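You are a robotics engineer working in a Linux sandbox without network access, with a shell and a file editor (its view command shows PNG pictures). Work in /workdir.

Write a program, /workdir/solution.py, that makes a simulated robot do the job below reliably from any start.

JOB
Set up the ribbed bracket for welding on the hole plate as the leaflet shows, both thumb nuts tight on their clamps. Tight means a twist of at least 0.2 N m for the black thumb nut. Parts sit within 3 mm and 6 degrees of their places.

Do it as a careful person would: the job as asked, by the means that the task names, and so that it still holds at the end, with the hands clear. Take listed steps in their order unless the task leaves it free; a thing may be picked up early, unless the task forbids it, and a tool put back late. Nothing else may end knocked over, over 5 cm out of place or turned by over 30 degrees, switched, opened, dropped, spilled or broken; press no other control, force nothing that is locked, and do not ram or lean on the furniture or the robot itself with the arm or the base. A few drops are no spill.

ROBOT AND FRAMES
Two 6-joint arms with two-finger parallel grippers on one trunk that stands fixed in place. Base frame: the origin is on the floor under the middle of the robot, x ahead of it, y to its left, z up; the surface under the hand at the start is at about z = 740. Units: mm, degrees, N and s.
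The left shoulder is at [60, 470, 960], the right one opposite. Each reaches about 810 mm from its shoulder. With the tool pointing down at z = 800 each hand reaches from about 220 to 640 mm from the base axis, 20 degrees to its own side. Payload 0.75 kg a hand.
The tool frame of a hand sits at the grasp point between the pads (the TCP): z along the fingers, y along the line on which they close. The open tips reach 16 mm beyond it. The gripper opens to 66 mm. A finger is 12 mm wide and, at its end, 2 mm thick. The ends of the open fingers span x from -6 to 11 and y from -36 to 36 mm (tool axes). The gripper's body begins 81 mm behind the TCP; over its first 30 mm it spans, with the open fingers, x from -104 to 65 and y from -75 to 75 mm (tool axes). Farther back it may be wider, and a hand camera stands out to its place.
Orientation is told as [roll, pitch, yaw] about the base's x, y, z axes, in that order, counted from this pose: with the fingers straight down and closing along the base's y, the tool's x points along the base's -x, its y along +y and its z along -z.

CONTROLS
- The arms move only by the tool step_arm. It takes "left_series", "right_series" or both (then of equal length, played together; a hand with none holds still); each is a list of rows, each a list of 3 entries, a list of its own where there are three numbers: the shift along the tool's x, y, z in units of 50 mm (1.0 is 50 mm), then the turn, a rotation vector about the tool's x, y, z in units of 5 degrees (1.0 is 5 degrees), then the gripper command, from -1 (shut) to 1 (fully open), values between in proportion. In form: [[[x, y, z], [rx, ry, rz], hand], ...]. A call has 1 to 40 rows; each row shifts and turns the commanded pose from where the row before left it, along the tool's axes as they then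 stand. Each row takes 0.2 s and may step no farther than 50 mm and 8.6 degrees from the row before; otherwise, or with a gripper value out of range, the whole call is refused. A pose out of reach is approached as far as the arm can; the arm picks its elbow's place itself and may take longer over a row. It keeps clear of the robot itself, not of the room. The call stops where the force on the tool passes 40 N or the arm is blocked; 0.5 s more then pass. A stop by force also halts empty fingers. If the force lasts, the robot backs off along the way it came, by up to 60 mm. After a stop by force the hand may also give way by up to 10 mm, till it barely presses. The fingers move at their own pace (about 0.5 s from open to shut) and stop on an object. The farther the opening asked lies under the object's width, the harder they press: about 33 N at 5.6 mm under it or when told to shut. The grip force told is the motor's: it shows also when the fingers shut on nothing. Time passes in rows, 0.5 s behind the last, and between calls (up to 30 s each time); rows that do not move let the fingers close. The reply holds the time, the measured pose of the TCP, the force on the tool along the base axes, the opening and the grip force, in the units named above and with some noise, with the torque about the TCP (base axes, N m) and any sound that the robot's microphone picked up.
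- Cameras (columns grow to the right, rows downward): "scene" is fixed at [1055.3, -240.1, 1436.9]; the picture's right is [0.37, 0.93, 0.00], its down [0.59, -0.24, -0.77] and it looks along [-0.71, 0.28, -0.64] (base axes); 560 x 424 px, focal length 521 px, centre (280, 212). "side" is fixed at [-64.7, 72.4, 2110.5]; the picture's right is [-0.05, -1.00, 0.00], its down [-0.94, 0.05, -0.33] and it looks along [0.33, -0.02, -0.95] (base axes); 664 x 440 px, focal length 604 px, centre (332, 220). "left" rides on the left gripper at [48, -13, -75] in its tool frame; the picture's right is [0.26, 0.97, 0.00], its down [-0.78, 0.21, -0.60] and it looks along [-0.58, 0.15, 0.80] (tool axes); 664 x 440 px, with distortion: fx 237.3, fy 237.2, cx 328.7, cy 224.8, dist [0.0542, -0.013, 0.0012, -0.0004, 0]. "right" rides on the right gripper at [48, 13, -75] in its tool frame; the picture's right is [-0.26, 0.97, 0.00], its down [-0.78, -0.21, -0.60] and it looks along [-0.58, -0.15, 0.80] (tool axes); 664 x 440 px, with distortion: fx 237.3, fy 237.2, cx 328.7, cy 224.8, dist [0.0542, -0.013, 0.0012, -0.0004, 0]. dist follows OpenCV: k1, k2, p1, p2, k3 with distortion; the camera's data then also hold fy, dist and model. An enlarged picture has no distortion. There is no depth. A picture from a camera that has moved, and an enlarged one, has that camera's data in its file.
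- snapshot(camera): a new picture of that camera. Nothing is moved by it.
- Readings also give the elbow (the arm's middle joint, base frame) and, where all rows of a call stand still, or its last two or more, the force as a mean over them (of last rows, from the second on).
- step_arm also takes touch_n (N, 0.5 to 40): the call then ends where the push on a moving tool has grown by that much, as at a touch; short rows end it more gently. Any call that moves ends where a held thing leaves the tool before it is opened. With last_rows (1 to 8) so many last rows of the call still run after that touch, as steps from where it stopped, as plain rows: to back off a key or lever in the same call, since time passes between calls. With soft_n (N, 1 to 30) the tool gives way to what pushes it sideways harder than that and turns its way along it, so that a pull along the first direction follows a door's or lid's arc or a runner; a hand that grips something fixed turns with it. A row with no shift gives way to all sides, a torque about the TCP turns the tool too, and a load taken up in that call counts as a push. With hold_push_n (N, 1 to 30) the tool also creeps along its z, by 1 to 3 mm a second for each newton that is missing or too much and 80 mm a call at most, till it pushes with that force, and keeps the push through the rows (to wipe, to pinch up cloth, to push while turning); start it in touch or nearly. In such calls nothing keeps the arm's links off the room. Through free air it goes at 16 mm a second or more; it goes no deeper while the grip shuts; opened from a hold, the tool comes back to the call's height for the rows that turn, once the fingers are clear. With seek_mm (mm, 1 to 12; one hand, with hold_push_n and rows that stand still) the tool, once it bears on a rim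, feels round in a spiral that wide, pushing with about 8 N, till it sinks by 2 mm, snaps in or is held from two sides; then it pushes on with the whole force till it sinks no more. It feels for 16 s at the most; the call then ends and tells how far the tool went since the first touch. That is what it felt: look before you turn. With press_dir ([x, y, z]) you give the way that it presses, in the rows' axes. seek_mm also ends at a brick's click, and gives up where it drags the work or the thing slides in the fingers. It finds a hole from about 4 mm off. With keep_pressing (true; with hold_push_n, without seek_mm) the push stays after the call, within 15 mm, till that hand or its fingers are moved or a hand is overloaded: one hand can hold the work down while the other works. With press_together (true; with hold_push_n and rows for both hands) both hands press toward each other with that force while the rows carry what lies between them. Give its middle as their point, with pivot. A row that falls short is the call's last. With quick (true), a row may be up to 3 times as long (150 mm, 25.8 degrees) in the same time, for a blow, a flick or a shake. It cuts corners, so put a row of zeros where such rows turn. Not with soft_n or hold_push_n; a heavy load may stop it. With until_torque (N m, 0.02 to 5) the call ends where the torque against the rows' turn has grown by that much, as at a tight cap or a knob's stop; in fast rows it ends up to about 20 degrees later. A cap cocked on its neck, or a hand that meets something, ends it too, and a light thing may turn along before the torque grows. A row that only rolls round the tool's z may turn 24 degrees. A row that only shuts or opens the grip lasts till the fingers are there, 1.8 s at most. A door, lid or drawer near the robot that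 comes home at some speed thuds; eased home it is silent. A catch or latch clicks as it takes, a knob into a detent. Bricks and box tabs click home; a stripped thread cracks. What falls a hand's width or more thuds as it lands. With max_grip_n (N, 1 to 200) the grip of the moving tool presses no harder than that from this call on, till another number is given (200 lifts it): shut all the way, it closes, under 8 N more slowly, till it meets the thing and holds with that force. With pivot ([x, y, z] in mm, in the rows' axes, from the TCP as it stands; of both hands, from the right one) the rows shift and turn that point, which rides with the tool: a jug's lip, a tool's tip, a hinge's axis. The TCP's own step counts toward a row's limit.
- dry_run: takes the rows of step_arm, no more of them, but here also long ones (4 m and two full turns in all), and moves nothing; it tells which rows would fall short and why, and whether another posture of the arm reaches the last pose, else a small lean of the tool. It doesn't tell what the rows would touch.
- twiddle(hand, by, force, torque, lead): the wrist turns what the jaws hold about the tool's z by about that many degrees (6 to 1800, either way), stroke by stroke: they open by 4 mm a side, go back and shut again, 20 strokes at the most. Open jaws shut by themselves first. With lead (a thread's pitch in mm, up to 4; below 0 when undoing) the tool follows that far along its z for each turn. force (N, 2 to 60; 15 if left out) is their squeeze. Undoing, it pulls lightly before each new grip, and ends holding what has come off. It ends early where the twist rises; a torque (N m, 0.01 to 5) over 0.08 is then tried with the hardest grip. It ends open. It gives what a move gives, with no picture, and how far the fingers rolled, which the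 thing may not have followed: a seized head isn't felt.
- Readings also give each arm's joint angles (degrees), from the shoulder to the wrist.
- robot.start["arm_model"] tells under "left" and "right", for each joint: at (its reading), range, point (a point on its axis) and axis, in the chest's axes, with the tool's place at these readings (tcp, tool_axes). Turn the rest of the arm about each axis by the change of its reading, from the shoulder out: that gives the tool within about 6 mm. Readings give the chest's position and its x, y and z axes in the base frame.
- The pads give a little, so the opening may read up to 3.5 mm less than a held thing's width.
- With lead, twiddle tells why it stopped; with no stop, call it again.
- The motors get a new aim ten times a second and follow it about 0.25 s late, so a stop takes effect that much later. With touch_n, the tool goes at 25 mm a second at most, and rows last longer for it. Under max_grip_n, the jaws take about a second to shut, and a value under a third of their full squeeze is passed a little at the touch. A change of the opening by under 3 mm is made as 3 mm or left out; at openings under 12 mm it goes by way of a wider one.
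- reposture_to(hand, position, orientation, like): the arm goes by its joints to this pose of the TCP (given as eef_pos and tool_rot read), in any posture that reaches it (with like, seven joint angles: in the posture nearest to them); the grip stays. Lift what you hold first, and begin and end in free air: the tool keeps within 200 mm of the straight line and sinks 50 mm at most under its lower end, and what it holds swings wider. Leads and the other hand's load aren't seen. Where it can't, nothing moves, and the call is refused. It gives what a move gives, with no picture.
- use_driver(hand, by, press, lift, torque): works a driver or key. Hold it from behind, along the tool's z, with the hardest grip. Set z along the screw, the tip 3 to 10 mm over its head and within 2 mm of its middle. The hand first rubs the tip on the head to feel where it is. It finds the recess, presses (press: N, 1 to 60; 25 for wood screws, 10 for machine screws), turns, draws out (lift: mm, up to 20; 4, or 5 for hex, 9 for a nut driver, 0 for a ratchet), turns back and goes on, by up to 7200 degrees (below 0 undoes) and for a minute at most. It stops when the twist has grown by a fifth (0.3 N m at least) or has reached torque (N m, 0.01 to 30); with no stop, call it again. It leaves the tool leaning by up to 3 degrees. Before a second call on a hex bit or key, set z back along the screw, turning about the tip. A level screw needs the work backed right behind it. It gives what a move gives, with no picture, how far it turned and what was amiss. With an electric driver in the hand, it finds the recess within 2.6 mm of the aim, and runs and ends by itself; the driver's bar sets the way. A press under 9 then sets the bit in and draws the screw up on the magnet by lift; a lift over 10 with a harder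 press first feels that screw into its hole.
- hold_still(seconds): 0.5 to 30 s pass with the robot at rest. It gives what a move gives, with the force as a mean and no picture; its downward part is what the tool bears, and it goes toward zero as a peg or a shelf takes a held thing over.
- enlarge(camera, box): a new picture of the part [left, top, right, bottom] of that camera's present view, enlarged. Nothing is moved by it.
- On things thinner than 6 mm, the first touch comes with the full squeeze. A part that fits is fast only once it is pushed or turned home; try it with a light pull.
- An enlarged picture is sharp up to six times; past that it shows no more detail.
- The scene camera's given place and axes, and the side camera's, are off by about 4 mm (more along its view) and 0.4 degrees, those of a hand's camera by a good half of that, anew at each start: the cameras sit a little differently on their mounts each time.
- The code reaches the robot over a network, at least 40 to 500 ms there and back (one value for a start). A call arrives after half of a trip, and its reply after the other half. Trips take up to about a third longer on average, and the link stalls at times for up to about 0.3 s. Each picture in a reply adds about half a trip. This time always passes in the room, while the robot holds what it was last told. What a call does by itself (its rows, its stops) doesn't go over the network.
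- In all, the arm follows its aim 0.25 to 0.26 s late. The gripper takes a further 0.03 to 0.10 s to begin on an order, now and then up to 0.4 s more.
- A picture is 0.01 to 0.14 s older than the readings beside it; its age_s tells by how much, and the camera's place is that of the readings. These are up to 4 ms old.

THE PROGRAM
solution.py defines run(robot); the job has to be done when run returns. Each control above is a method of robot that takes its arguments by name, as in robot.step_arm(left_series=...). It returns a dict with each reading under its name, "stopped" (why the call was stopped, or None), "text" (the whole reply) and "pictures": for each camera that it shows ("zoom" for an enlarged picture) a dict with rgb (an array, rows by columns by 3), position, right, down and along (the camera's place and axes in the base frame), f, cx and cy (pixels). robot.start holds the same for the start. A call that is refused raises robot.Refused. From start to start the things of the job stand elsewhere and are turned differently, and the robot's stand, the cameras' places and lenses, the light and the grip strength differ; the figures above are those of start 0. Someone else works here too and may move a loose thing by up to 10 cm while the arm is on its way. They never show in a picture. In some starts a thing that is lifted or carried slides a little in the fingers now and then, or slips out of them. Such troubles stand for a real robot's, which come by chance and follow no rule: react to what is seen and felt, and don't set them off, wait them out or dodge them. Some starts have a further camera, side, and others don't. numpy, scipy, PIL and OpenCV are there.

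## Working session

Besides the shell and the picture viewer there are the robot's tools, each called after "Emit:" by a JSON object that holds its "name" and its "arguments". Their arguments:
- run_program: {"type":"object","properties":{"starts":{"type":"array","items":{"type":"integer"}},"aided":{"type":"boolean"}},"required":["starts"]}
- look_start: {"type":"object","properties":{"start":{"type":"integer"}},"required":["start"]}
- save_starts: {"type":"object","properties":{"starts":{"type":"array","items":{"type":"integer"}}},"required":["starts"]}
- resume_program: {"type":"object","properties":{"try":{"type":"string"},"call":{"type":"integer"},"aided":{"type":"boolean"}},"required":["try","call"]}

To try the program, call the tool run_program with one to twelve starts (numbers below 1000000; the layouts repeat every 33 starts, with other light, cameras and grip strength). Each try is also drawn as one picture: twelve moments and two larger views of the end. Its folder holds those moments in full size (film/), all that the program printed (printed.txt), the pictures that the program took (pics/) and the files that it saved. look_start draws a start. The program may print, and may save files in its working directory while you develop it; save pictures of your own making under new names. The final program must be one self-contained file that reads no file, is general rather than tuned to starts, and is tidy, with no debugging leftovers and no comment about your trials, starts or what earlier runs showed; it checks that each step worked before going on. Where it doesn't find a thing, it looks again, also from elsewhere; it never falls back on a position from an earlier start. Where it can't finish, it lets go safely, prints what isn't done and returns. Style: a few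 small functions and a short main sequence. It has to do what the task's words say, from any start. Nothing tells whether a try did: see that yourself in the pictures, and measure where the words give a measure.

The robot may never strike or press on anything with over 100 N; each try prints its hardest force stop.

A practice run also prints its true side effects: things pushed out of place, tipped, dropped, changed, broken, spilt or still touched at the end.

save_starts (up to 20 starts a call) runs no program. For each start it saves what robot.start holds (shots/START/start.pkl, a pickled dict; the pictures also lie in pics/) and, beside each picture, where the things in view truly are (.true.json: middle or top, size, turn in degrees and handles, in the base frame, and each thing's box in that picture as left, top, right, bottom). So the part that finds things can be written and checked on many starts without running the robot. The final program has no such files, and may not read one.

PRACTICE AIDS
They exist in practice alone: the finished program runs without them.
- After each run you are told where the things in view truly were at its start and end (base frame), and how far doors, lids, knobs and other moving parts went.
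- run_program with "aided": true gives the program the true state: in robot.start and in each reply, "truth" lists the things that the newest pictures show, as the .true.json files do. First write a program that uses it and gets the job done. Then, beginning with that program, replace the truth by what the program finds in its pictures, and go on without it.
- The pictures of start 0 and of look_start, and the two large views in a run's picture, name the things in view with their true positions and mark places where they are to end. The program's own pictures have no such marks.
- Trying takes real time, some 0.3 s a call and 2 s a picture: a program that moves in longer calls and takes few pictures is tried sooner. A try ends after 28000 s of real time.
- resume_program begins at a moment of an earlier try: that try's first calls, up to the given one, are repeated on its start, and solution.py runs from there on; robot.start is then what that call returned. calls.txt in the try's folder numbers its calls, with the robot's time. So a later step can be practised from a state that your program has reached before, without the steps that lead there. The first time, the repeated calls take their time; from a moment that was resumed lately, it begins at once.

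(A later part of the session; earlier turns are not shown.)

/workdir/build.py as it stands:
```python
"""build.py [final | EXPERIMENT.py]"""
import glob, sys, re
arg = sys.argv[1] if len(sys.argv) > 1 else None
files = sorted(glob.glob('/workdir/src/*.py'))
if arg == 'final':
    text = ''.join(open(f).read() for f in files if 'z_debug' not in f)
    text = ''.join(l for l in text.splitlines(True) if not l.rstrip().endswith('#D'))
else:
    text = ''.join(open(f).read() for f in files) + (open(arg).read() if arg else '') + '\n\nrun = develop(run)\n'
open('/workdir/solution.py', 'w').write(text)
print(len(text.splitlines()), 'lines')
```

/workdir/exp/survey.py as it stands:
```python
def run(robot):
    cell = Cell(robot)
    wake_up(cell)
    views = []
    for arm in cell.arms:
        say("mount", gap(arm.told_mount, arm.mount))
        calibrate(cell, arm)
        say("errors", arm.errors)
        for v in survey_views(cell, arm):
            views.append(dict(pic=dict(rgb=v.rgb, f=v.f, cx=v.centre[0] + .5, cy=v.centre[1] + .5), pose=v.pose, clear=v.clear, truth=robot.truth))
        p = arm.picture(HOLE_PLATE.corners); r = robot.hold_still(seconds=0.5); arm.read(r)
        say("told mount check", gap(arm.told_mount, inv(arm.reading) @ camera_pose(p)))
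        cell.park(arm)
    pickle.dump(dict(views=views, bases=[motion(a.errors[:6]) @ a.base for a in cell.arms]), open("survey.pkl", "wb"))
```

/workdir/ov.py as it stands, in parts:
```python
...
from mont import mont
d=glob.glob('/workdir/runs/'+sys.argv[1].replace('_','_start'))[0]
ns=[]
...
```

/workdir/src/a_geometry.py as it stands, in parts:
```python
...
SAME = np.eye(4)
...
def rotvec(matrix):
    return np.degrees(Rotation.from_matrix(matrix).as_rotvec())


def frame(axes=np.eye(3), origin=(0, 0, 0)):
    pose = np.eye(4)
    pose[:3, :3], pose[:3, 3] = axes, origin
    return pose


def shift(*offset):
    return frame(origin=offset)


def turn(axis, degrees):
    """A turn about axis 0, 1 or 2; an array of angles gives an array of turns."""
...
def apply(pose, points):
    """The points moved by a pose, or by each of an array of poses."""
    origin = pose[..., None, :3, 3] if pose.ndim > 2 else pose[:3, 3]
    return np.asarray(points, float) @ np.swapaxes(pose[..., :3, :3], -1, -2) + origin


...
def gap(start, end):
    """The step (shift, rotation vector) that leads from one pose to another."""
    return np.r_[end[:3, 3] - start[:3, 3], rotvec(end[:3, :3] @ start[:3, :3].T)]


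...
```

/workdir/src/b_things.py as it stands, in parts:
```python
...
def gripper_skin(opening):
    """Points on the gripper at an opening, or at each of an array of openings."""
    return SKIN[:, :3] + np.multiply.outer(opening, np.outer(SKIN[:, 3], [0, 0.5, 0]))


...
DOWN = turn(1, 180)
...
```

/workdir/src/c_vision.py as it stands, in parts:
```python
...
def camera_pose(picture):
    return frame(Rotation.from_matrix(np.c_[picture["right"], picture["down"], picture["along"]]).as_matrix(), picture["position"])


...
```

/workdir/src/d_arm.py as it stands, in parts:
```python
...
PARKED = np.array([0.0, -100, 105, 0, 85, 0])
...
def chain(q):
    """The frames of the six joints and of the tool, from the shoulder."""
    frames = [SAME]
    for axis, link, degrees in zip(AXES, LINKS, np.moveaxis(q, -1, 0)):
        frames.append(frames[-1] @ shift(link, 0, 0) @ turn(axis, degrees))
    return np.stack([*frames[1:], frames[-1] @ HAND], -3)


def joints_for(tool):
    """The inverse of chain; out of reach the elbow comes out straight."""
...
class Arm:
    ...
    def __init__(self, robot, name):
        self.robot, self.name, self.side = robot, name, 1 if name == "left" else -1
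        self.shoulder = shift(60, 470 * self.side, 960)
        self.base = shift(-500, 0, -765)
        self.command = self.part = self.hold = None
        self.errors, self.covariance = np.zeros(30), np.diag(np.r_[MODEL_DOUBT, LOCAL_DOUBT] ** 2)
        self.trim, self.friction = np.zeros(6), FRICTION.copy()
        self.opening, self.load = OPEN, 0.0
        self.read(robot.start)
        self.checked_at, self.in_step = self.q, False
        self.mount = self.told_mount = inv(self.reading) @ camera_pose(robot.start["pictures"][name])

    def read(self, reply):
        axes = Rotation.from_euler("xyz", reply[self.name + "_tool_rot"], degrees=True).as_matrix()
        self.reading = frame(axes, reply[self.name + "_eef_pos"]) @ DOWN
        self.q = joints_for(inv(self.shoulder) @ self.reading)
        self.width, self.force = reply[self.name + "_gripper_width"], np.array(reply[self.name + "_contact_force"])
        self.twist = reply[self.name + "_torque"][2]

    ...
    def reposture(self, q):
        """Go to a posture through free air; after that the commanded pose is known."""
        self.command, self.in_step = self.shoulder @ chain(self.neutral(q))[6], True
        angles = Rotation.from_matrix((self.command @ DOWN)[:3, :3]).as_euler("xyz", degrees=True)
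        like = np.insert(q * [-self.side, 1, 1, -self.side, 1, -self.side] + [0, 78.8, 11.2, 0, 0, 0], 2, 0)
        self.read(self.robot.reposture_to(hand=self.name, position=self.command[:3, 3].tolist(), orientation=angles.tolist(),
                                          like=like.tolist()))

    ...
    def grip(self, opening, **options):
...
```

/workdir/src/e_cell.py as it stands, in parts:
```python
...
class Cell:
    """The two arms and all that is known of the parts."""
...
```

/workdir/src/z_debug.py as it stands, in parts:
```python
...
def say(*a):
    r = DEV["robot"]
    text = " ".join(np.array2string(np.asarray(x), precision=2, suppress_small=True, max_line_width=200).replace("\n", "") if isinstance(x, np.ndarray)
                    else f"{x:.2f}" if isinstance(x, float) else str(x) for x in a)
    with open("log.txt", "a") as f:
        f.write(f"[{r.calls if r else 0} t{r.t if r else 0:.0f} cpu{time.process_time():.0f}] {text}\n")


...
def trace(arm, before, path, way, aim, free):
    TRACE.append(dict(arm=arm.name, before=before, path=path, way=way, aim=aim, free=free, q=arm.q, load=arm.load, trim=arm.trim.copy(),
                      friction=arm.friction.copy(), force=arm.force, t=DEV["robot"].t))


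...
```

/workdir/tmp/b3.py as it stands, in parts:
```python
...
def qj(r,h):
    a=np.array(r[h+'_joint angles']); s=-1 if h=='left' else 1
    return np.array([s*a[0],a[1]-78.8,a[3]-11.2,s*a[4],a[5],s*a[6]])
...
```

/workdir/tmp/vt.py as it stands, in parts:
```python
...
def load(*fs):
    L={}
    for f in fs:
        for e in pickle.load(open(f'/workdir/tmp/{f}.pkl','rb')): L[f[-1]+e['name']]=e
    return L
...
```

View /workdir/tmp/a.png

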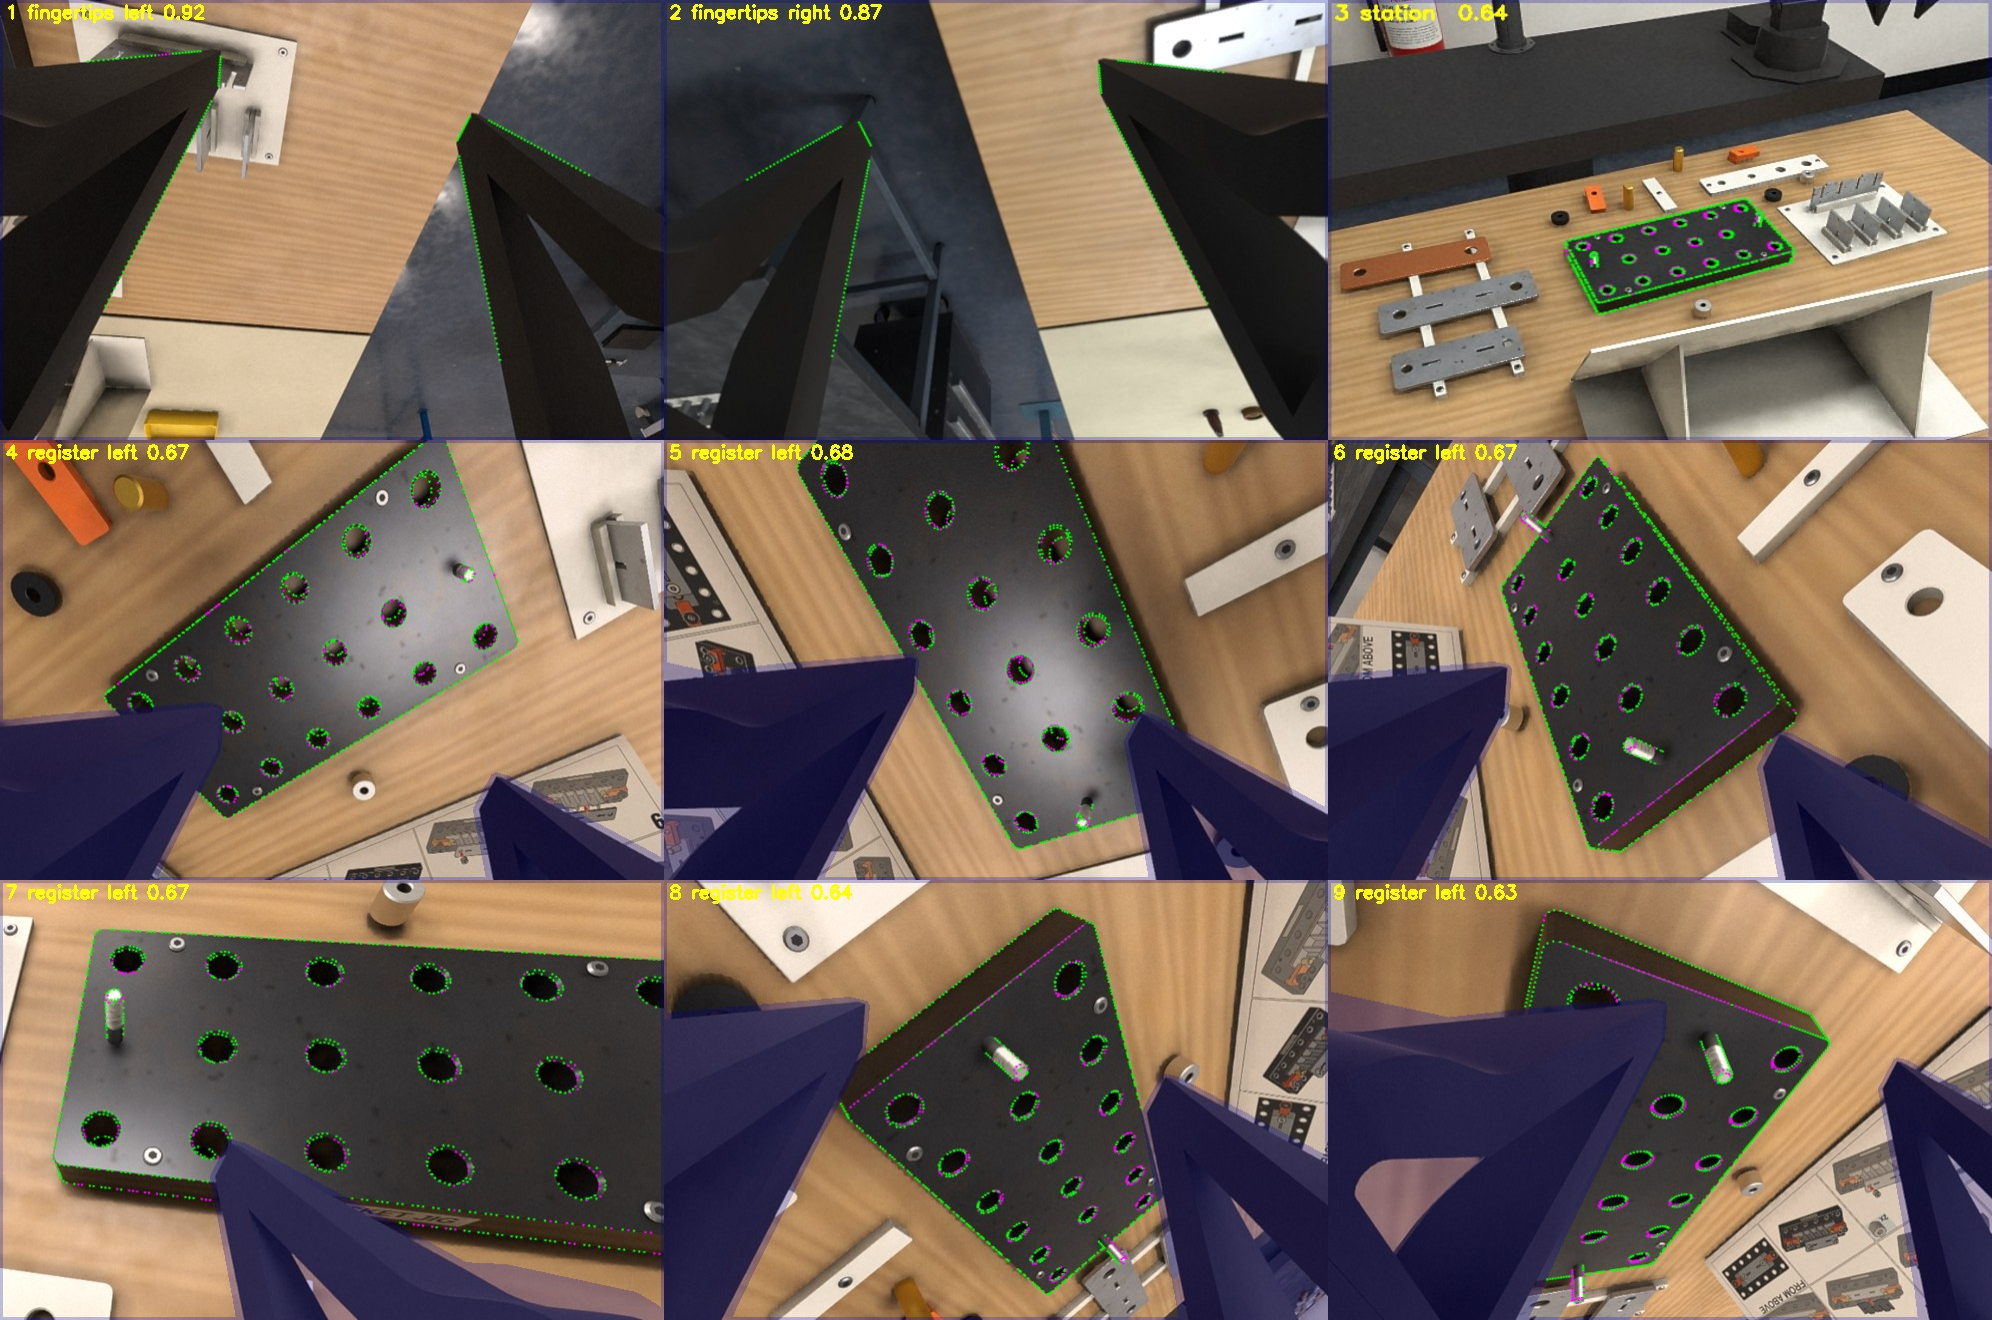

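```bash
cd /workdir; cat > rp.py <<'E'
"""Helpers to read a try's records."""
import pickle,glob,cv2,numpy as np,sys
np.set_printoptions(precision=2,suppress=True,linewidth=220)
def rdir(n): return '/workdir/runs/'+n.replace('_','_start')
def replies(n,pics=False):
    out=[]
    with open(rdir(n)+'/replies.pkl','rb') as f:
        while True:
            try: name,args,r=pickle.load(f)
            except Exception: break
            if pics:
                for p in r['pictures'].values(): p['rgb']=cv2.imdecode(p['rgb'],1)
            out.append((name,args,r))
    return out
def load_src(g,extra=()):
    for f in sorted(glob.glob('/workdir/src/*.py'))+list(extra): exec(compile(open(f).read(),f,'exec'),g)
E
python3 - <<'E'
from rp import *
load_src(globals())
for n in('016_0','016_1'):
    R=replies(n); last=R[0][2]
    def rd(r,h): return frame(Rotation.from_euler("xyz", r[h+"_tool_rot"], degrees=True).as_matrix(), r[h+"_eef_pos"]) @ DOWN
    M={h:inv(rd(last,h))@camera_pose(last['pictures'][h]) for h in('left','right')}
    print({h:M[h][:3,3] for h in M})
    for i,(name,a,r) in enumerate(R[1:],1):
        if name=='enlarge' and a['camera'] in M:
            h=a['camera']; T=camera_pose(r['pictures']['zoom'])@inv(M[h])
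            sh=shift(60,470 if h=='left' else -470,960)
            print(i,h,gap(rd(last,h),T),joints_for(inv(sh)@T)-joints_for(inv(sh)@rd(last,h)),r['pictures']['zoom'].get('age_s'))
        else:
            if name=='hold_still': print(' hold',gap(T,rd(r,h)),r['t']-last['t'])
            if 't' in r: last=r
    for e in pickle.load(open(rdir(n)+'/trace.pkl','rb')): print(e['arm'],len(e['path']),e['path'][-1].round(),e['way'].round(1),e['q']-e['path'][-1],e['trim'])
E
```

```text
{'left': array([ 48.22, -13.59, -74.81]), 'right': array([ 48.09,  12.99, -74.79])}
3 left [ 0.19  0.3  -0.37  0.06 -0.07 -0.07] [ 0.02 -0.01  0.07  0.06 -0.14  0.08] 0.054
6 right [ 0.07 -0.23 -0.05  0.09 -0.03  0.06] [-0.12 -0.    0.01  0.09 -0.04 -0.19] 0.021
9 left [ 0.79 -0.51  0.05 -0.07 -0.11 -0.04] [ 0.01  0.13 -0.23  0.03 -0.03  0.05] 0.026
11 left [-1.12  0.36 -0.64  0.04 -0.01 -0.03] [-0.07 -0.12  0.32  0.01 -0.19  0.01] 0.047
13 left [-0.38 -0.3  -1.33  0.1  -0.05 -0.04] [-0.08  0.13  0.09 -0.08 -0.17  0.26] 0.024
16 left [-1.19 -1.84 -1.1  -0.09  0.06 -0.13] [-0.26  0.24 -0.18 -0.08 -0.04 -0.14] 0.025
18 left [-0.64 -2.16  0.33 -0.2  -0.05  0.05] [-0.35 -0.01 -0.    0.11 -0.17 -0.51] 0.051
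20 left [ 0.61 -0.83  0.2  -0.09 -0.08 -0.05] [-0.02  0.07 -0.14  0.01 -0.06 -0.  ] 0.055
22 left [-0.14 -2.13 -0.48 -0.08 -0.19 -0.2 ] [-0.31  0.19 -0.13  0.09 -0.22 -0.15] 0.031
24 left [ 0.99 -0.97 -0.57 -0.02 -0.12 -0.09] [-0.28  0.21 -0.04 -0.06 -0.29 -0.19] 0.053
26 left [-0.26 -0.9  -0.51 -0.12  0.12  0.29] [-0.06  0.12  0.06 -0.24 -0.07 -0.28] 0.028
28 left [ 0.76 -1.02 -0.62 -0.05 -0.12 -0.06] [-0.3   0.16  0.   -0.1  -0.29 -0.21] 0.035
30 left [ 0.69 -1.54 -0.41 -0.06 -0.1   0.02] [-0.18  0.15 -0.14 -0.06 -0.12 -0.18] 0.042
31 left [ 0.7  -1.54 -0.4  -0.07 -0.1   0.02] [-0.17  0.15 -0.13 -0.07 -0.12 -0.18] 0.027
 hold [-0.7   1.54  0.7   0.07  0.1   0.08] 2.1000000000000014
35 right [-0.23 -0.57 -0.37  0.05 -0.09  0.06] [-0.01 -0.22  0.46  0.   -0.3  -0.16] 0.032
37 right [-0.13 -0.75 -0.13  0.02 -0.03  0.07] [-0.05 -0.17  0.35  0.05 -0.17 -0.19] 0.019
39 right [-0.29 -0.74 -0.57  0.02 -0.05  0.  ] [-0.08  0.01  0.16  0.11  0.05 -0.29] 0.033
42 right [-0.58  0.24 -0.48 -0.13  0.03 -0.04] [ 0.06  0.16 -0.22  0.08  0.19 -0.12] 0.02
44 right [-0.85  0.2  -0.15 -0.17 -0.03  0.02] [ 0.14 -0.03  0.03 -0.38  0.04  0.38] 0.033
46 right [-0.26  0.6   0.   -0.04  0.13  0.08] [ 0.02  0.11 -0.24  0.2   0.18 -0.22] 0.048
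48 right [-0.7   0.15 -0.31 -0.1   0.06  0.06] [ 0.08  0.06 -0.04  0.03  0.09  0.  ] 0.03
50 right [-0.05  0.34 -0.2  -0.06  0.14  0.04] [ 0.02  0.14 -0.1   0.05  0.1  -0.05] 0.03
52 right [-0.2   0.59 -0.53 -0.04  0.07  0.07] [ 0.09  0.1  -0.04  0.01  0.02  0.01] 0.034
54 right [-0.47  0.24 -0.2  -0.17 -0.    0.06] [ 0.1  -0.03  0.11 -0.16 -0.01  0.09] 0.044
56 right [-1.02  0.36 -0.5  -0.15 -0.04  0.1 ] [ 0.15 -0.03  0.16 -0.2  -0.03  0.14] 0.033
57 right [-1.    0.34 -0.5  -0.17 -0.06  0.09] [ 0.16 -0.03  0.16 -0.23 -0.03  0.16] 0.052
 hold [ 0.7  -0.04  0.5   0.17  0.06  0.01] 2.0999999999999943
left 11 [-45. -49.  42.  -0.  97.  -0.] [-1.   1.  -1.  -0.6  1.  -1. ] [ 0.13 -0.36  0.7  -0.19 -0.34  0.1 ] [0. 0. 0. 0. 0. 0.]
left 17 [-40. -59.  85. -18.  47. -78.] [ 1. -1.  1. -1. -1. -1.] [-0.01  0.19 -0.22  0.01 -0.02 -0.19] [-0.05  0.15 -0.2   0.05  0.13 -0.04]
left 11 [ -2. -59. 113. -76.  65.  18.] [ 1. -1.  1. -1.  1.  1.] [-0.04 -0.16  0.01  0.18 -0.11 -0.18] [-0.05  0.07 -0.11  0.04  0.14  0.04]
left 44 [-79. -53. 111.  92.  52.  66.] [-1.  1. -1.  1. -1.  1.] [  9.33  -4.98   2.14 -21.15   4.13  -5.23] [-0.03  0.13 -0.11 -0.03  0.19  0.11]
left 12 [-45. -63.  96.  -3.  25. 118.] [ 1. -1. -1. -1. -1.  1.] [ 18.38 -10.88  21.28 -14.88 -10.1   -2.11] [-0.23  0.33 -0.31  0.17 -0.01  0.31]
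left 7 [-56. -55.  89.  33.  36.  22.] [-1.  1. -1.  1.  1. -1.] [ 16.52  -8.71  17.09  -4.73  -5.88 -14.9 ] [-0.43  0.53 -0.51  0.37  0.19  0.51]
left 13 [-69. -70.  85.  16.  84.  61.] [-1. -1. -1. -1.  1.  1.] [ 17.86 -10.13  11.03 -12.54  -3.27 -10.08] [-0.63  0.73 -0.71  0.57  0.39  0.71]
left 6 [-32. -93. 112.  15.  83.  53.] [ 1. -1.  1.  1.  1.  1.] [ 20.93 -17.01  19.77 -12.57   2.6   -4.12] [-0.83  0.93 -0.91  0.77  0.59  0.91]
left 12 [-21. -76.  93.  19.  71.  90.] [-1.  1. -1.  1. -1.  1.] [ 12.52 -36.87  41.   -18.54  15.25 -42.83] [-1.03  1.13 -1.11  0.97  0.39  1.11]
left 15 [-14. -53.  59.  16.  73. 116.] [-1.  1. -1.  1. -1.  1.] [  5.21 -60.21  74.92 -15.48  13.35 -68.41] [-1.23  1.33 -1.31  1.17  0.19  1.31]
left 20 [-37. -43.  43.  14.  77. 124.] [-1.  1. -1.  1. -1.  1.] [ 19.81 -28.08  52.59 -10.26  -2.42 -57.37] [-1.43  1.53 -1.51  1.37 -0.01  1.51]
left 16 [   0. -100.  105.   -0.   85.    0.] [ 1. -1.  1. -1.  1. -1.] [ -82.85   -9.64    2.    -10.03   -4.8  -160.39] [-1.63  1.73 -1.71  1.57  0.19  1.71]
right 14 [ 50. -49.  47.  14.  75.  78.] [ 1.  1. -1.  1. -1.  1.] [ 0.2  -0.06 -0.03 -0.04  0.2   0.1 ] [0. 0. 0. 0. 0. 0.]
right 5 [ 49. -35.  45.  16.  65.  74.] [-1.  1. -1.  1. -1. -1.] [ 0.02 -0.28  0.07  0.14  0.03  0.08] [-0.08  0.02  0.01  0.02 -0.08 -0.04]
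right 11 [ 25. -54. 104.  89.  52. -14.] [-1. -1.  1.  1. -1. -1.] [-0.02  0.27 -0.33 -0.33 -0.34 -0.07] [-0.09  0.13 -0.02 -0.04 -0.09 -0.07]
right 39 [ 83. -23.  47. -64.  73. -72.] [ 1.  1. -1. -1.  1. -1.] [-3.59 -4.13  4.08  9.21  0.19  2.37] [-0.08  0.02  0.12  0.09  0.05 -0.05]
right 11 [  52.  -43.   65.    7.   38. -132.] [-1. -1.  1.  1. -1. -1.] [-5.88 -3.36 11.86 11.95 -5.69 -4.15] [ 0.12  0.22 -0.08 -0.11 -0.03 -0.25]
right 13 [ 64. -32.  48. -28.  55. -29.] [ 1.  1. -1. -1.  1.  1.] [-4.56 -4.91 11.62  6.8  -4.9   3.95] [ 0.32  0.42 -0.28 -0.31  0.17 -0.05]
right 12 [ 77. -48.  52. -19.  92. -74.] [ 1. -1. -1.  1.  1. -1.] [-6.16 -4.7   6.97  8.8  -2.85  2.36] [ 0.52  0.62 -0.48 -0.51  0.37 -0.25]
right 11 [ 52. -75.  93. -12.  89. -37.] [-1.  -1.   1.  -1.   0.9  1. ] [-6.35 -3.21  8.51  8.04 -2.39 -1.07] [ 0.72  0.82 -0.68 -0.71  0.57 -0.45]
right 7 [ 38. -57.  67. -18.  89. -66.] [-1.  1. -1. -1.  1. -1.] [-7.3  -2.7  13.27  6.73 -5.27  0.3 ] [ 0.92  1.02 -0.88 -0.91  0.76 -0.25]
right 9 [  29.  -39.   38.  -19.   86. -106.] [-1.  1. -1. -1.  1. -1.] [-7.57 -5.61 21.66  5.62 -8.89  2.38] [ 1.12  1.22 -1.08 -1.11  0.96 -0.37]
right 13 [  49.  -46.   54.  -19.   57. -140.] [ 1. -1. -1. -1. -1. -1.] [-6.14 -3.99 13.5   6.06 -5.41  1.58] [ 1.32  1.42 -1.28 -1.31  1.16 -0.57]
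right 31 [   0. -100.  105.    0.   85.    0.] [-1. -1.  1.  1.  1.  1.] [-12.07  -0.65   8.6    1.25   1.94  -6.15] [ 1.52  1.62 -1.48 -1.51  1.36 -0.77]
{'left': array([ 48.04, -11.41, -74.6 ]), 'right': array([ 47.7 ,  13.35, -74.66])}
3 left [-0.05 -0.25 -0.13  0.03 -0.04 -0.01] [-0.09 -0.04  0.06  0.03 -0.06 -0.07] 0.039
6 right [ 0.4  -0.25 -0.28  0.09 -0.05 -0.  ] [-0.13  0.04  0.02  0.09 -0.12 -0.13] 0.043
9 left [0.95 1.33 0.09 0.05 0.03 0.04] [ 0.17 -0.03  0.01 -0.04  0.13  0.1 ] 0.035
11 left [ 0.86  1.51  0.09  0.07 -0.01 -0.02] [ 0.16 -0.09  0.13 -0.06  0.09  0.21] 0.029
13 left [0.64 1.49 0.24 0.05 0.02 0.15] [ 0.16 -0.11  0.12  0.05 -0.   -0.04] 0.041
16 left [-0.69  2.25 -0.79 -0.02  0.09  0.06] [ 0.01 -0.45  1.02  0.36 -0.21 -0.7 ] 0.042
18 left [-0.54  2.13 -0.83 -0.05  0.05 -0.01] [ 0.11 -0.47  1.07 -0.11 -0.62  0.09] 0.013
20 left [-0.36  1.84 -0.29 -0.34 -0.05  0.09] [ 0.07 -0.46  1.11  1.15 -0.66 -1.46] 0.016
22 left [-0.27  2.1   0.08 -0.05  0.06  0.04] [ 0.09 -0.47  0.75 -0.07 -0.31 -0.02] 0.031
24 left [-1.12  1.83 -0.05 -0.09  0.   -0.03] [ 0.06 -0.43  0.54 -0.04 -0.21  0.03] 0.029
26 left [-1.59  1.37 -0.27 -0.07  0.    0.03] [ 0.04 -0.47  0.8  -0.03 -0.37 -0.09] 0.025
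28 left [-1.07  1.67 -0.36 -0.08  0.08 -0.03] [ 0.13 -0.51  0.95 -0.11 -0.45  0.  ] 0.021
30 left [-0.61  2.31 -0.4  -0.02  0.04 -0.01] [ 0.12 -0.67  1.31  0.08 -0.63 -0.17] 0.041
31 left [-0.61  2.3  -0.3  -0.02  0.04 -0.01] [ 0.12 -0.67  1.3   0.07 -0.62 -0.17] 0.041
 hold [ 0.71 -2.3   0.6   0.02 -0.04  0.01] 1.5
35 right [-0.19 -0.44 -0.43  0.02 -0.05 -0.04] [-0.04 -0.12  0.28  0.01 -0.2  -0.07] 0.031
37 right [-0.44 -0.14 -0.19 -0.01 -0.03 -0.08] [ 0.02 -0.1   0.2   0.02 -0.16  0.01] 0.02
39 right [-0.57  0.06 -0.9   0.    0.17  0.06] [-0.01  0.11  0.03 -0.08  0.01  0.03] 0.032
42 right [-0.18  0.7  -0.03 -0.02  0.04 -0.01] [ 0.07  0.08 -0.16  0.16  0.08 -0.13] 0.038
44 right [-0.07  0.92  0.09 -0.08  0.    0.01] [ 0.14  0.06 -0.15 -0.29  0.07  0.34] 0.043
46 right [ 0.99  1.07  0.51  0.18 -0.09  0.03] [-0.01  0.11 -0.25  0.14 -0.07 -0.11] 0.02
48 right [ 0.32  0.72 -0.2   0.    0.03 -0.06] [ 0.02  0.17 -0.17  0.02  0.04  0.07] 0.025
50 right [ 0.66  0.37  0.22 -0.    0.09 -0.06] [ 0.02  0.18 -0.24  0.04  0.16  0.03] 0.013
52 right [ 0.58  0.68 -0.09 -0.05 -0.01 -0.04] [ 0.1   0.14 -0.19 -0.07  0.09  0.14] 0.023
54 right [ 0.21  0.79 -0.2  -0.02  0.03 -0.04] [ 0.1   0.08 -0.1  -0.07  0.06  0.14] 0.019
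56 right [-0.15  1.07 -0.22 -0.02 -0.03 -0.06] [ 0.13  0.12 -0.15 -0.1   0.09  0.18] 0.014
57 right [-0.15  1.07 -0.22 -0.03 -0.03 -0.06] [ 0.13  0.12 -0.15 -0.1   0.09  0.18] 0.027
 hold [ 0.05 -1.07  0.22  0.03  0.03  0.06] 1.5
left 16 [ -43.  -47.   54.  -28.   49. -105.] [-1.  1. -1. -1. -1. -1.] [-0.17 -0.05 -0.21  0.04  0.19  0.06] [0. 0. 0. 0. 0. 0.]
left 5 [ -43.  -29.   43.  -32.   42. -106.] [-1.  1. -1. -1. -1. -1.] [ 0.05 -0.3   0.06  0.33  0.12 -0.48] [ 0.07  0.02  0.08 -0.02 -0.08 -0.02]
left 10 [-26. -40.  75. -80.  51.  -8.] [ 1. -1.  1. -1.  1.  1.] [ 0.06  0.38 -0.24  0.15 -0.11  0.07] [ 0.05  0.14  0.06 -0.15 -0.13  0.17]
left 41 [-71. -24.  47.  68.  49.  81.] [-1.  1. -1.  1. -1.  1.] [ 0.26 -0.24  0.21 -0.59 -0.37  0.48] [ 0.02 -0.01  0.15 -0.21 -0.08  0.14]
left 8 [-53. -29.  45.   8.  33. 133.] [ 1. -1. -1. -1. -1.  1.] [-0.03  0.46 -0.16 -0.37 -0.12  0.37] [-0.08  0.08  0.07 -0.01  0.07 -0.05]
left 5 [-60. -25.  48.  49.  29.  80.] [-1.  1.  1.  1. -1. -1.] [-0.09 -0.17 -0.33 -0.6   0.71  0.61] [-0.07 -0.1   0.13  0.14  0.12 -0.2 ]
left 8 [-66. -49.  54.  15.  71. 123.] [-1. -1.  1. -1.  1.  1.] [ 0.12 -0.46  1.02  0.14 -0.14 -0.25] [-0.03 -0.03  0.26  0.34 -0.08 -0.4 ]
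left 9 [-53. -75.  93.  19.  71.  87.] [ 1. -1.  1.  1. -1. -1.] [ 0.04  0.08 -0.08  0.39 -0.2  -0.1 ] [-0.08  0.15  0.06  0.28 -0.02 -0.3 ]
left 6 [-37. -53.  60.  17.  74. 107.] [ 1.  1. -1. -1.  1.  1.] [ 0.16  0.46 -0.32 -0.24  0.08 -0.06] [-0.1   0.12  0.1   0.13  0.06 -0.26]
left 5 [-31. -38.  40.  21.  67. 126.] [ 1.  1. -1.  1. -1.  1.] [-0.13 -0.25 -0.18  0.18  0.34 -0.14] [-0.16 -0.06  0.22  0.23  0.03 -0.23]
left 7 [-48. -32.  35.  24.  53. 135.] [-1.  1. -1.  1. -1.  1.] [-0.26 -0.08  0.24  0.06  0.06 -0.22] [-0.11  0.04  0.29  0.15 -0.11 -0.18]
left 32 [  -0. -100.  105.    0.   85.   -0.] [ 1. -1.  1. -1.  1. -1.] [-0.12 -0.12  0.08  0.2  -0.06 -0.23] [-0.01  0.07  0.2   0.13 -0.13 -0.09]
right 10 [ 24. -58.  59.  19.  79.  52.] [ 1.  1. -1.  1. -1.  1.] [-0.01 -0.09  0.21 -0.19 -0.08 -0.16] [0. 0. 0. 0. 0. 0.]
right 9 [ 22. -53.  80.  37.  48.  75.] [-1.  1.  1.  1. -1.  1.] [-0.03  0.05 -0.52 -0.2   0.34  0.02] [ 0.    0.04 -0.08  0.08  0.03  0.06]
right 10 [ -9. -50. 110.  89.  70.  -1.] [-1.  1.  1.  1.  1. -1.] [-0.1   0.24 -0.05 -0.17 -0.05  0.36] [ 0.02  0.02  0.12  0.16 -0.1   0.05]
right 44 [ 59. -55.  96. -69.  44. -71.] [ 1.  1. -1. -1. -1. -1.] [ 0.01 -0.11 -0.05  0.52 -0.31 -0.11] [ 0.06 -0.08  0.13  0.23 -0.09 -0.09]
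right 10 [  29.  -57.   86.   19.   31. -150.] [-1. -1. -1.  1. -1. -1.] [ 0.01 -0.    0.33  0.49 -0.04 -0.53] [ 0.05 -0.03  0.16  0.03  0.04 -0.04]
right 12 [ 40. -52.  85. -22.  30. -49.] [ 1.   1.  -1.  -1.  -0.9  1. ] [ 0.04 -0.   -0.15  0.    0.43 -0.07] [ 0.05 -0.03  0.02 -0.17  0.06  0.16]
right 11 [ 52. -77.  94. -19.  71. -94.] [ 1. -1.  1.  1.  1. -1.] [ 0.03 -0.15  0.21 -0.08 -0.14  0.28] [ 0.03 -0.03  0.08 -0.17 -0.1   0.18]
right 9 [ 14. -86. 105. -19.  73. -86.] [-1.  -1.   1.   0.8  1.   1. ] [-0.03 -0.23  0.22  0.01 -0.12 -0.09] [ 0.02  0.03 -0.   -0.14 -0.05  0.07]
right 6 [   8.  -62.   73.  -17.   72. -109.] [-1.  1. -1.  1. -1. -1.] [ 0.01 -0.11  0.17  0.11 -0.2   0.04] [ 0.03  0.12 -0.09 -0.14  0.    0.11]
right 6 [  -3.  -43.   42.   -2.   70. -139.] [-1.  1. -1.  1. -1. -1.] [-0.04 -0.19  0.07 -0.04 -0.25  0.07] [ 0.02  0.17 -0.16 -0.18  0.08  0.09]
right 9 [  31.  -44.   48.  -21.   65. -130.] [ 1. -1.  1. -1. -1.  1.] [ 0.12  0.28 -0.21 -0.04  0.13 -0.09] [ 0.04  0.24 -0.19 -0.17  0.18  0.06]
right 28 [   0. -100.  105.   -0.   85.    0.] [-1. -1.  1.  1.  1.  1.] [-0.09 -0.25  0.01 -0.    0.34 -0.09] [-0.01  0.13 -0.1  -0.15  0.13  0.1 ]
```

```bash
cd /workdir; python3 - <<'E'
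from rp import *
load_src(globals())
R=replies('016_0')
for i in (14,15,40,41): print(i,R[i][0],len(R[i][1].get('left_series',R[i][1].get('right_series'))),R[i][2]['text'][:900],'\n')
def rd(r,h): return frame(Rotation.from_euler("xyz", r[h+"_tool_rot"], degrees=True).as_matrix(), r[h+"_eef_pos"]) @ DOWN
for n in('016_0','016_1'):
  R=replies(n)
  for h in('left','right'):
    last=R[0][2]; A=[];b=[];W=[];D=[]
    sh=shift(60,470 if h=='left' else -470,960); s=-1 if h=='left' else 1
    for i,(name,a,r) in enumerate(R[1:],1):
        if name=='enlarge' and a['camera']==h:
            T=rd(last,h); C=camera_pose(r['pictures']['zoom'])
            A.append(np.c_[T[:3,:3],np.eye(3)]); b.append(C[:3,3]-T[:3,3]); W.append(rotvec(T[:3,:3].T@C[:3,:3]))
            j=np.delete(last[h+'_joint angles'],2); q=(j-[0,78.8,11.2,0,0,0])*[s,1,1,s,1,s]
            D.append(gap(sh@chain(q)[6],T))
        elif 't' in r: last=r
    A=np.vstack(A);b=np.concatenate(b);x=np.linalg.lstsq(A,b,rcond=None)[0]
    print(n,h,'mount,base offset',x,'res',(A@x-b).reshape(-1,3).std(0),'rot',np.mean(W,0),np.std(W,0),'reading-FK',np.mean(D,0),np.std(D,0))
E
```

```text
14 step_arm 40 t: 30.3
left_eef_pos: [331.7, 193.1, 852.6]
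left_tool_rot: [-20.6, 48.9, 166.9]
left_contact_force: [-2.2, 9.1, 4.9]
left_torque: [0.0, 0.32, 0.04]
left_gripper_width: 65.9
left_finger_force: 0.1
left_joint angles: [69.3, 20.6, 0.0, 124.1, -70.7, 56.0, -60.9]
left_elbow: [116.9, 318.9, 1220.1]
left hand out of reach, approached as far as the arm can: row 38 (row 38: the arm would meet the robot's body; short by 7.0 mm and 2.0 degrees)
right_eef_pos: [306.0, -469.6, 1035.3]
right_tool_rot: [0.0, 0.1, 0.0]
right_contact_force: [3.2, 0.3, 0.1]
right_torque: [0.0, 0.05, -0.01]
right_gripper_width: 65.9
right_finger_force: 0.0
right_joint angles: [0.1, -21.1, 0.0, 116.1, 0.0, 85.1, 0.1]
right_elbow: [8.1, -470.0, 1261.1]
left joints allow a turn about the tool's z of: [110.0, -10.0]
chest position: [0.0, -0.1, 960.0]
chest axes: [[1.0, 0.0, 0.0], [0.0, 1.0, 0.0], [0.0, 0.0, 1.0]] 

15 step_arm 7 t: 31.3
left_eef_pos: [331.8, 192.6, 852.8]
left_tool_rot: [-20.7, 49.0, 166.7]
left_contact_force: [-2.1, 7.5, 5.0]
left_torque: [-0.08, 0.27, 0.04]
left_gripper_width: 65.9
left_finger_force: 0.1
left_joint angles: [69.4, 20.6, 0.0, 124.0, -70.8, 56.0, -61.0]
left_elbow: [116.9, 318.9, 1220.1]
left hand out of reach, approached as far as the arm can: row 1 (row 1: the arm would meet the robot's body; short by 20.0 mm and 6.0 degrees)
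right_eef_pos: [306.0, -469.6, 1035.4]
right_tool_rot: [0.0, 0.1, 0.0]
right_contact_force: [2.7, 0.4, 1.0]
right_torque: [-0.01, 0.05, -0.02]
right_gripper_width: 65.9
right_finger_force: 0.1
right_joint angles: [0.1, -21.1, 0.0, 116.1, 0.0, 85.1, 0.1]
right_elbow: [8.1, -470.0, 1261.1]
left joints allow a turn about the tool's z of: [110.0, -10.0]
chest position: [0.0, -0.1, 960.0]
chest axes: [[1.0, 0.0, 0.0], [0.0, 1.0, 0.0], [0.0, 0.0, 1.0]] 

40 step_arm 40 t: 89.5
left_eef_pos: [55.9, 229.1, 1069.0]
left_tool_rot: [5.5, 15.0, 79.0]
left_contact_force: [0.7, -2.9, 0.5]
left_torque: [-0.04, -0.1, 0.0]
left_gripper_width: 65.9
left_finger_force: 0.0
left_joint angles: [82.8, -31.1, 0.0, 118.5, 10.1, 80.1, 160.3]
left_elbow: [47.0, 572.9, 1248.0]
right_eef_pos: [316.0, 44.7, 854.1]
right_tool_rot: [-3.0, 51.7, 168.2]
right_contact_force: [-2.9, -16.4, 5.8]
right_torque: [0.05, 0.5, 0.25]
right_gripper_width: 65.9
right_finger_force: 0.0
right_joint angles: [79.4, 51.5, 0.0, 62.5, -55.0, 73.4, -69.8]
right_elbow: [109.9, -202.7, 1099.9]
right hand out of reach, approached as far as the arm can: row 37 (row 37: the arm would meet the robot's body; short by 18.0 mm and 6.0 degrees)
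right joints allow a turn about the tool's z of: [240.0, -100.0]
chest position: [0.0, -0.1, 960.0]
chest axes: [[1.0, 0.0, 0.0], [0.0, 1.0, 0.0], [0.0, 0.0, 1.0]] 

41 step_arm 2 t: 90.7
left_eef_pos: [55.9, 229.1, 1069.0]
left_tool_rot: [5.5, 15.0, 79.0]
left_contact_force: [0.2, -3.3, 0.3]
left_torque: [0.0, -0.04, 0.01]
left_gripper_width: 65.9
left_finger_force: 0.1
left_joint angles: [82.8, -31.1, 0.0, 118.5, 10.1, 80.1, 160.3]
left_elbow: [47.0, 572.9, 1248.0]
right_eef_pos: [316.0, 45.2, 854.0]
right_tool_rot: [-2.8, 51.7, 168.5]
right_contact_force: [1.9, 7.4, 1.6]
right_torque: [-0.15, 0.17, 0.04]
right_gripper_width: 65.9
right_finger_force: 0.0
right_joint angles: [79.4, 51.6, 0.0, 62.3, -55.0, 73.4, -70.1]
right_elbow: [109.9, -202.2, 1100.0]
right joints allow a turn about the tool's z of: [240.0, -100.0]
chest position: [0.0, -0.1, 960.0]
chest axes: [[1.0, 0.0, 0.0], [0.0, 1.0, 0.0], [0.0, 0.0, 1.0]] 

016_0 left mount,base offset [ 47.42 -12.56 -74.67  -0.75  -0.75  -0.15] res [0.28 0.16 0.12] rot [-31.16 -24.02  72.41] [0.07 0.06 0.12] reading-FK [ 0.29 -0.06  0.13 -0.03 -0.02  0.05] [0.19 0.21 0.19 0.04 0.05 0.06]
016_0 right mount,base offset [ 47.6   12.49 -74.9   -0.45  -0.05  -0.21] res [0.09 0.18 0.13] rot [-25.67 -33.34 100.77] [0.05 0.05 0.03] reading-FK [ 0.1   0.05 -0.1  -0.01  0.02 -0.06] [0.22 0.29 0.3  0.04 0.07 0.06]
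016_1 left mount,base offset [ 47.89 -12.62 -75.38  -0.2    0.89  -0.8 ] res [0.15 0.13 0.15] rot [-31.16 -23.95  72.36] [0.03 0.1  0.05] reading-FK [ 0.1  -0.01 -0.06 -0.02  0.05  0.04] [0.2  0.21 0.31 0.05 0.04 0.05]
016_1 right mount,base offset [ 47.45  12.65 -74.65   0.06   0.21  -0.07] res [0.16 0.16 0.18] rot [-25.67 -33.41 100.74] [0.06 0.08 0.03] reading-FK [ 0.09  0.14 -0.1   0.01  0.05 -0.03] [0.3  0.27 0.35 0.05 0.07 0.04]
```

```bash
cd /workdir; cat > exp/body.py <<'E'

import re
def probe(arm, start, step, n=38):
    """first short row going from start by steps; returns (index, text)"""
    rows = []
    poses = [start] + [shift(*(np.array(step) * k)) @ start for k in range(1, n)]
    cur = arm.command
    for p in poses:
        s = gap(SAME, inv(cur) @ p); cur = p
        rows.append([(s[:3] / 50).tolist(), (s[3:] / 5).tolist(), float(2 * arm.opening / 66 - 1)])
    r = arm.robot.dry_run(**{arm.name + "_series": rows})
    m = re.search(r"row (\d+): ([^;)]*)", r["text"])
    return (poses[int(m.group(1)) - 1][:3, 3].round(), m.group(1), m.group(2)) if m else r["text"][:80]

def run(robot):
    cell = Cell(robot)
    L, R = cell.arms
    for arm in cell.arms: arm.reposture(PARKED)
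    for roll in (0, 90, 180):
        for x in (60, 120, 150, 165, 180, 195, 210, 230, 250, 270, 290, 310):
            say("roll", roll, "x", x, probe(L, shift(x, 150, 925) @ turn(2, -roll) @ DOWN, (0, 0, -5)))
    for y in (0, 300, 400, 470, 560):
        for x in (200, 230):
            say("y", y, "x", x, probe(L, shift(x, y, 925) @ turn(2, 0) @ DOWN, (0, 0, -5)))
    for z in (750, 780, 810):
        for roll in (0, 90, 180): say("side", z, roll, probe(L, shift(340, 150, z) @ turn(2, -roll) @ DOWN, (-5, 0, 0)))
    # hand against hand
    for tilt in (20, 35, 45, 60, 85):
      for roll in (0, 90, 180):
        for opening in (66, 17):
            L.opening = opening; R.grip(opening); L.grip(opening)
            R.reposture(joints_for(inv(R.shoulder) @ shift(400, 0, 900) @ turn(2, 90) @ turn(1, -tilt) @ turn(2, roll) @ DOWN))
            start = shift(400, 150, 900) @ turn(2, -90) @ turn(1, -tilt) @ turn(2, roll) @ DOWN
            res = probe(L, start, (0, -4.5, 0))
            d = None
            if not isinstance(res, str):
                P = frame(start[:3, :3], res[0])
                d = cKDTree(apply(R.reading, gripper_skin(opening))).query(apply(P, gripper_skin(opening)))[0].min()
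            say("hands tilt", tilt, "roll", roll, "open", opening, res, "skin gap", d)
E
python3 build.py exp/body.py
```

```text
1188 lines
```

Emit:
{"name": "run_program", "arguments": {"starts": [0], "aided": true}}

```text
start 0: the program ran to its end; ended at 171 s after 177 calls; force stops 0; side effects: none; picture: runs/017_start0/film.png
truly, at the start (base frame, mm): copper backing plate middle [326.0, -276.0, 752.0], turned -93.0 degrees; bracket foot plate middle [429.0, -237.0, 752.0], turned -91.0 degrees; bracket top plate middle [527.0, -256.0, 753.0], turned -91.0 degrees; bracket web middle [420.0, 360.0, 775.0], turned -90.0 degrees; bracket rib middle [498.0, 426.0, 770.0], turned 0.0 degrees; bracket rib middle [498.0, 382.0, 770.0], turned 0.0 degrees; bracket rib middle [498.0, 338.0, 770.0], turned 0.0 degrees; bracket rib middle [498.0, 294.0, 770.0], turned 0.0 degrees; locating pin middle [228.0, 166.0, 766.0], turned -54.0 degrees; weld boss middle [338.0, 347.0, 750.0], turned -36.0 degrees; strap clamp middle [233.0, 288.0, 747.0], turned -76.0 degrees; locating pin middle [301.0, 48.0, 766.0], turned 130.0 degrees; weld boss middle [558.0, 50.0, 750.0], turned 126.0 degrees; strap clamp middle [270.0, 5.0, 747.0], turned 172.0 degrees; black thumb nut middle [363.0, 268.0, 748.0], turned -171.0 degrees; black thumb nut middle [298.0, -61.0, 748.0], turned -66.0 degrees
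truly, at the end (base frame, mm): copper backing plate middle [326.0, -276.0, 752.0], turned -93.0 degrees; bracket foot plate middle [429.0, -237.0, 752.0], turned -91.0 degrees; bracket top plate middle [527.0, -256.0, 753.0], turned -91.0 degrees; bracket web middle [420.0, 360.0, 775.0], turned -90.0 degrees; bracket rib middle [498.0, 426.0, 770.0], turned 0.0 degrees; bracket rib middle [498.0, 382.0, 770.0], turned 0.0 degrees; bracket rib middle [498.0, 338.0, 770.0], turned 0.0 degrees; bracket rib middle [498.0, 294.0, 770.0], turned 0.0 degrees; locating pin middle [228.0, 166.0, 766.0], turned -54.0 degrees; weld boss middle [338.0, 347.0, 750.0], turned -36.0 degrees; strap clamp middle [233.0, 288.0, 747.0], turned -76.0 degrees; locating pin middle [301.0, 48.0, 766.0], turned 130.0 degrees; weld boss middle [558.0, 50.0, 750.0], turned 126.0 degrees; strap clamp middle [270.0, 5.0, 747.0], turned 172.0 degrees; black thumb nut middle [363.0, 268.0, 748.0], turned -171.0 degrees; black thumb nut middle [298.0, -61.0, 748.0], turned -66.0 degrees
```

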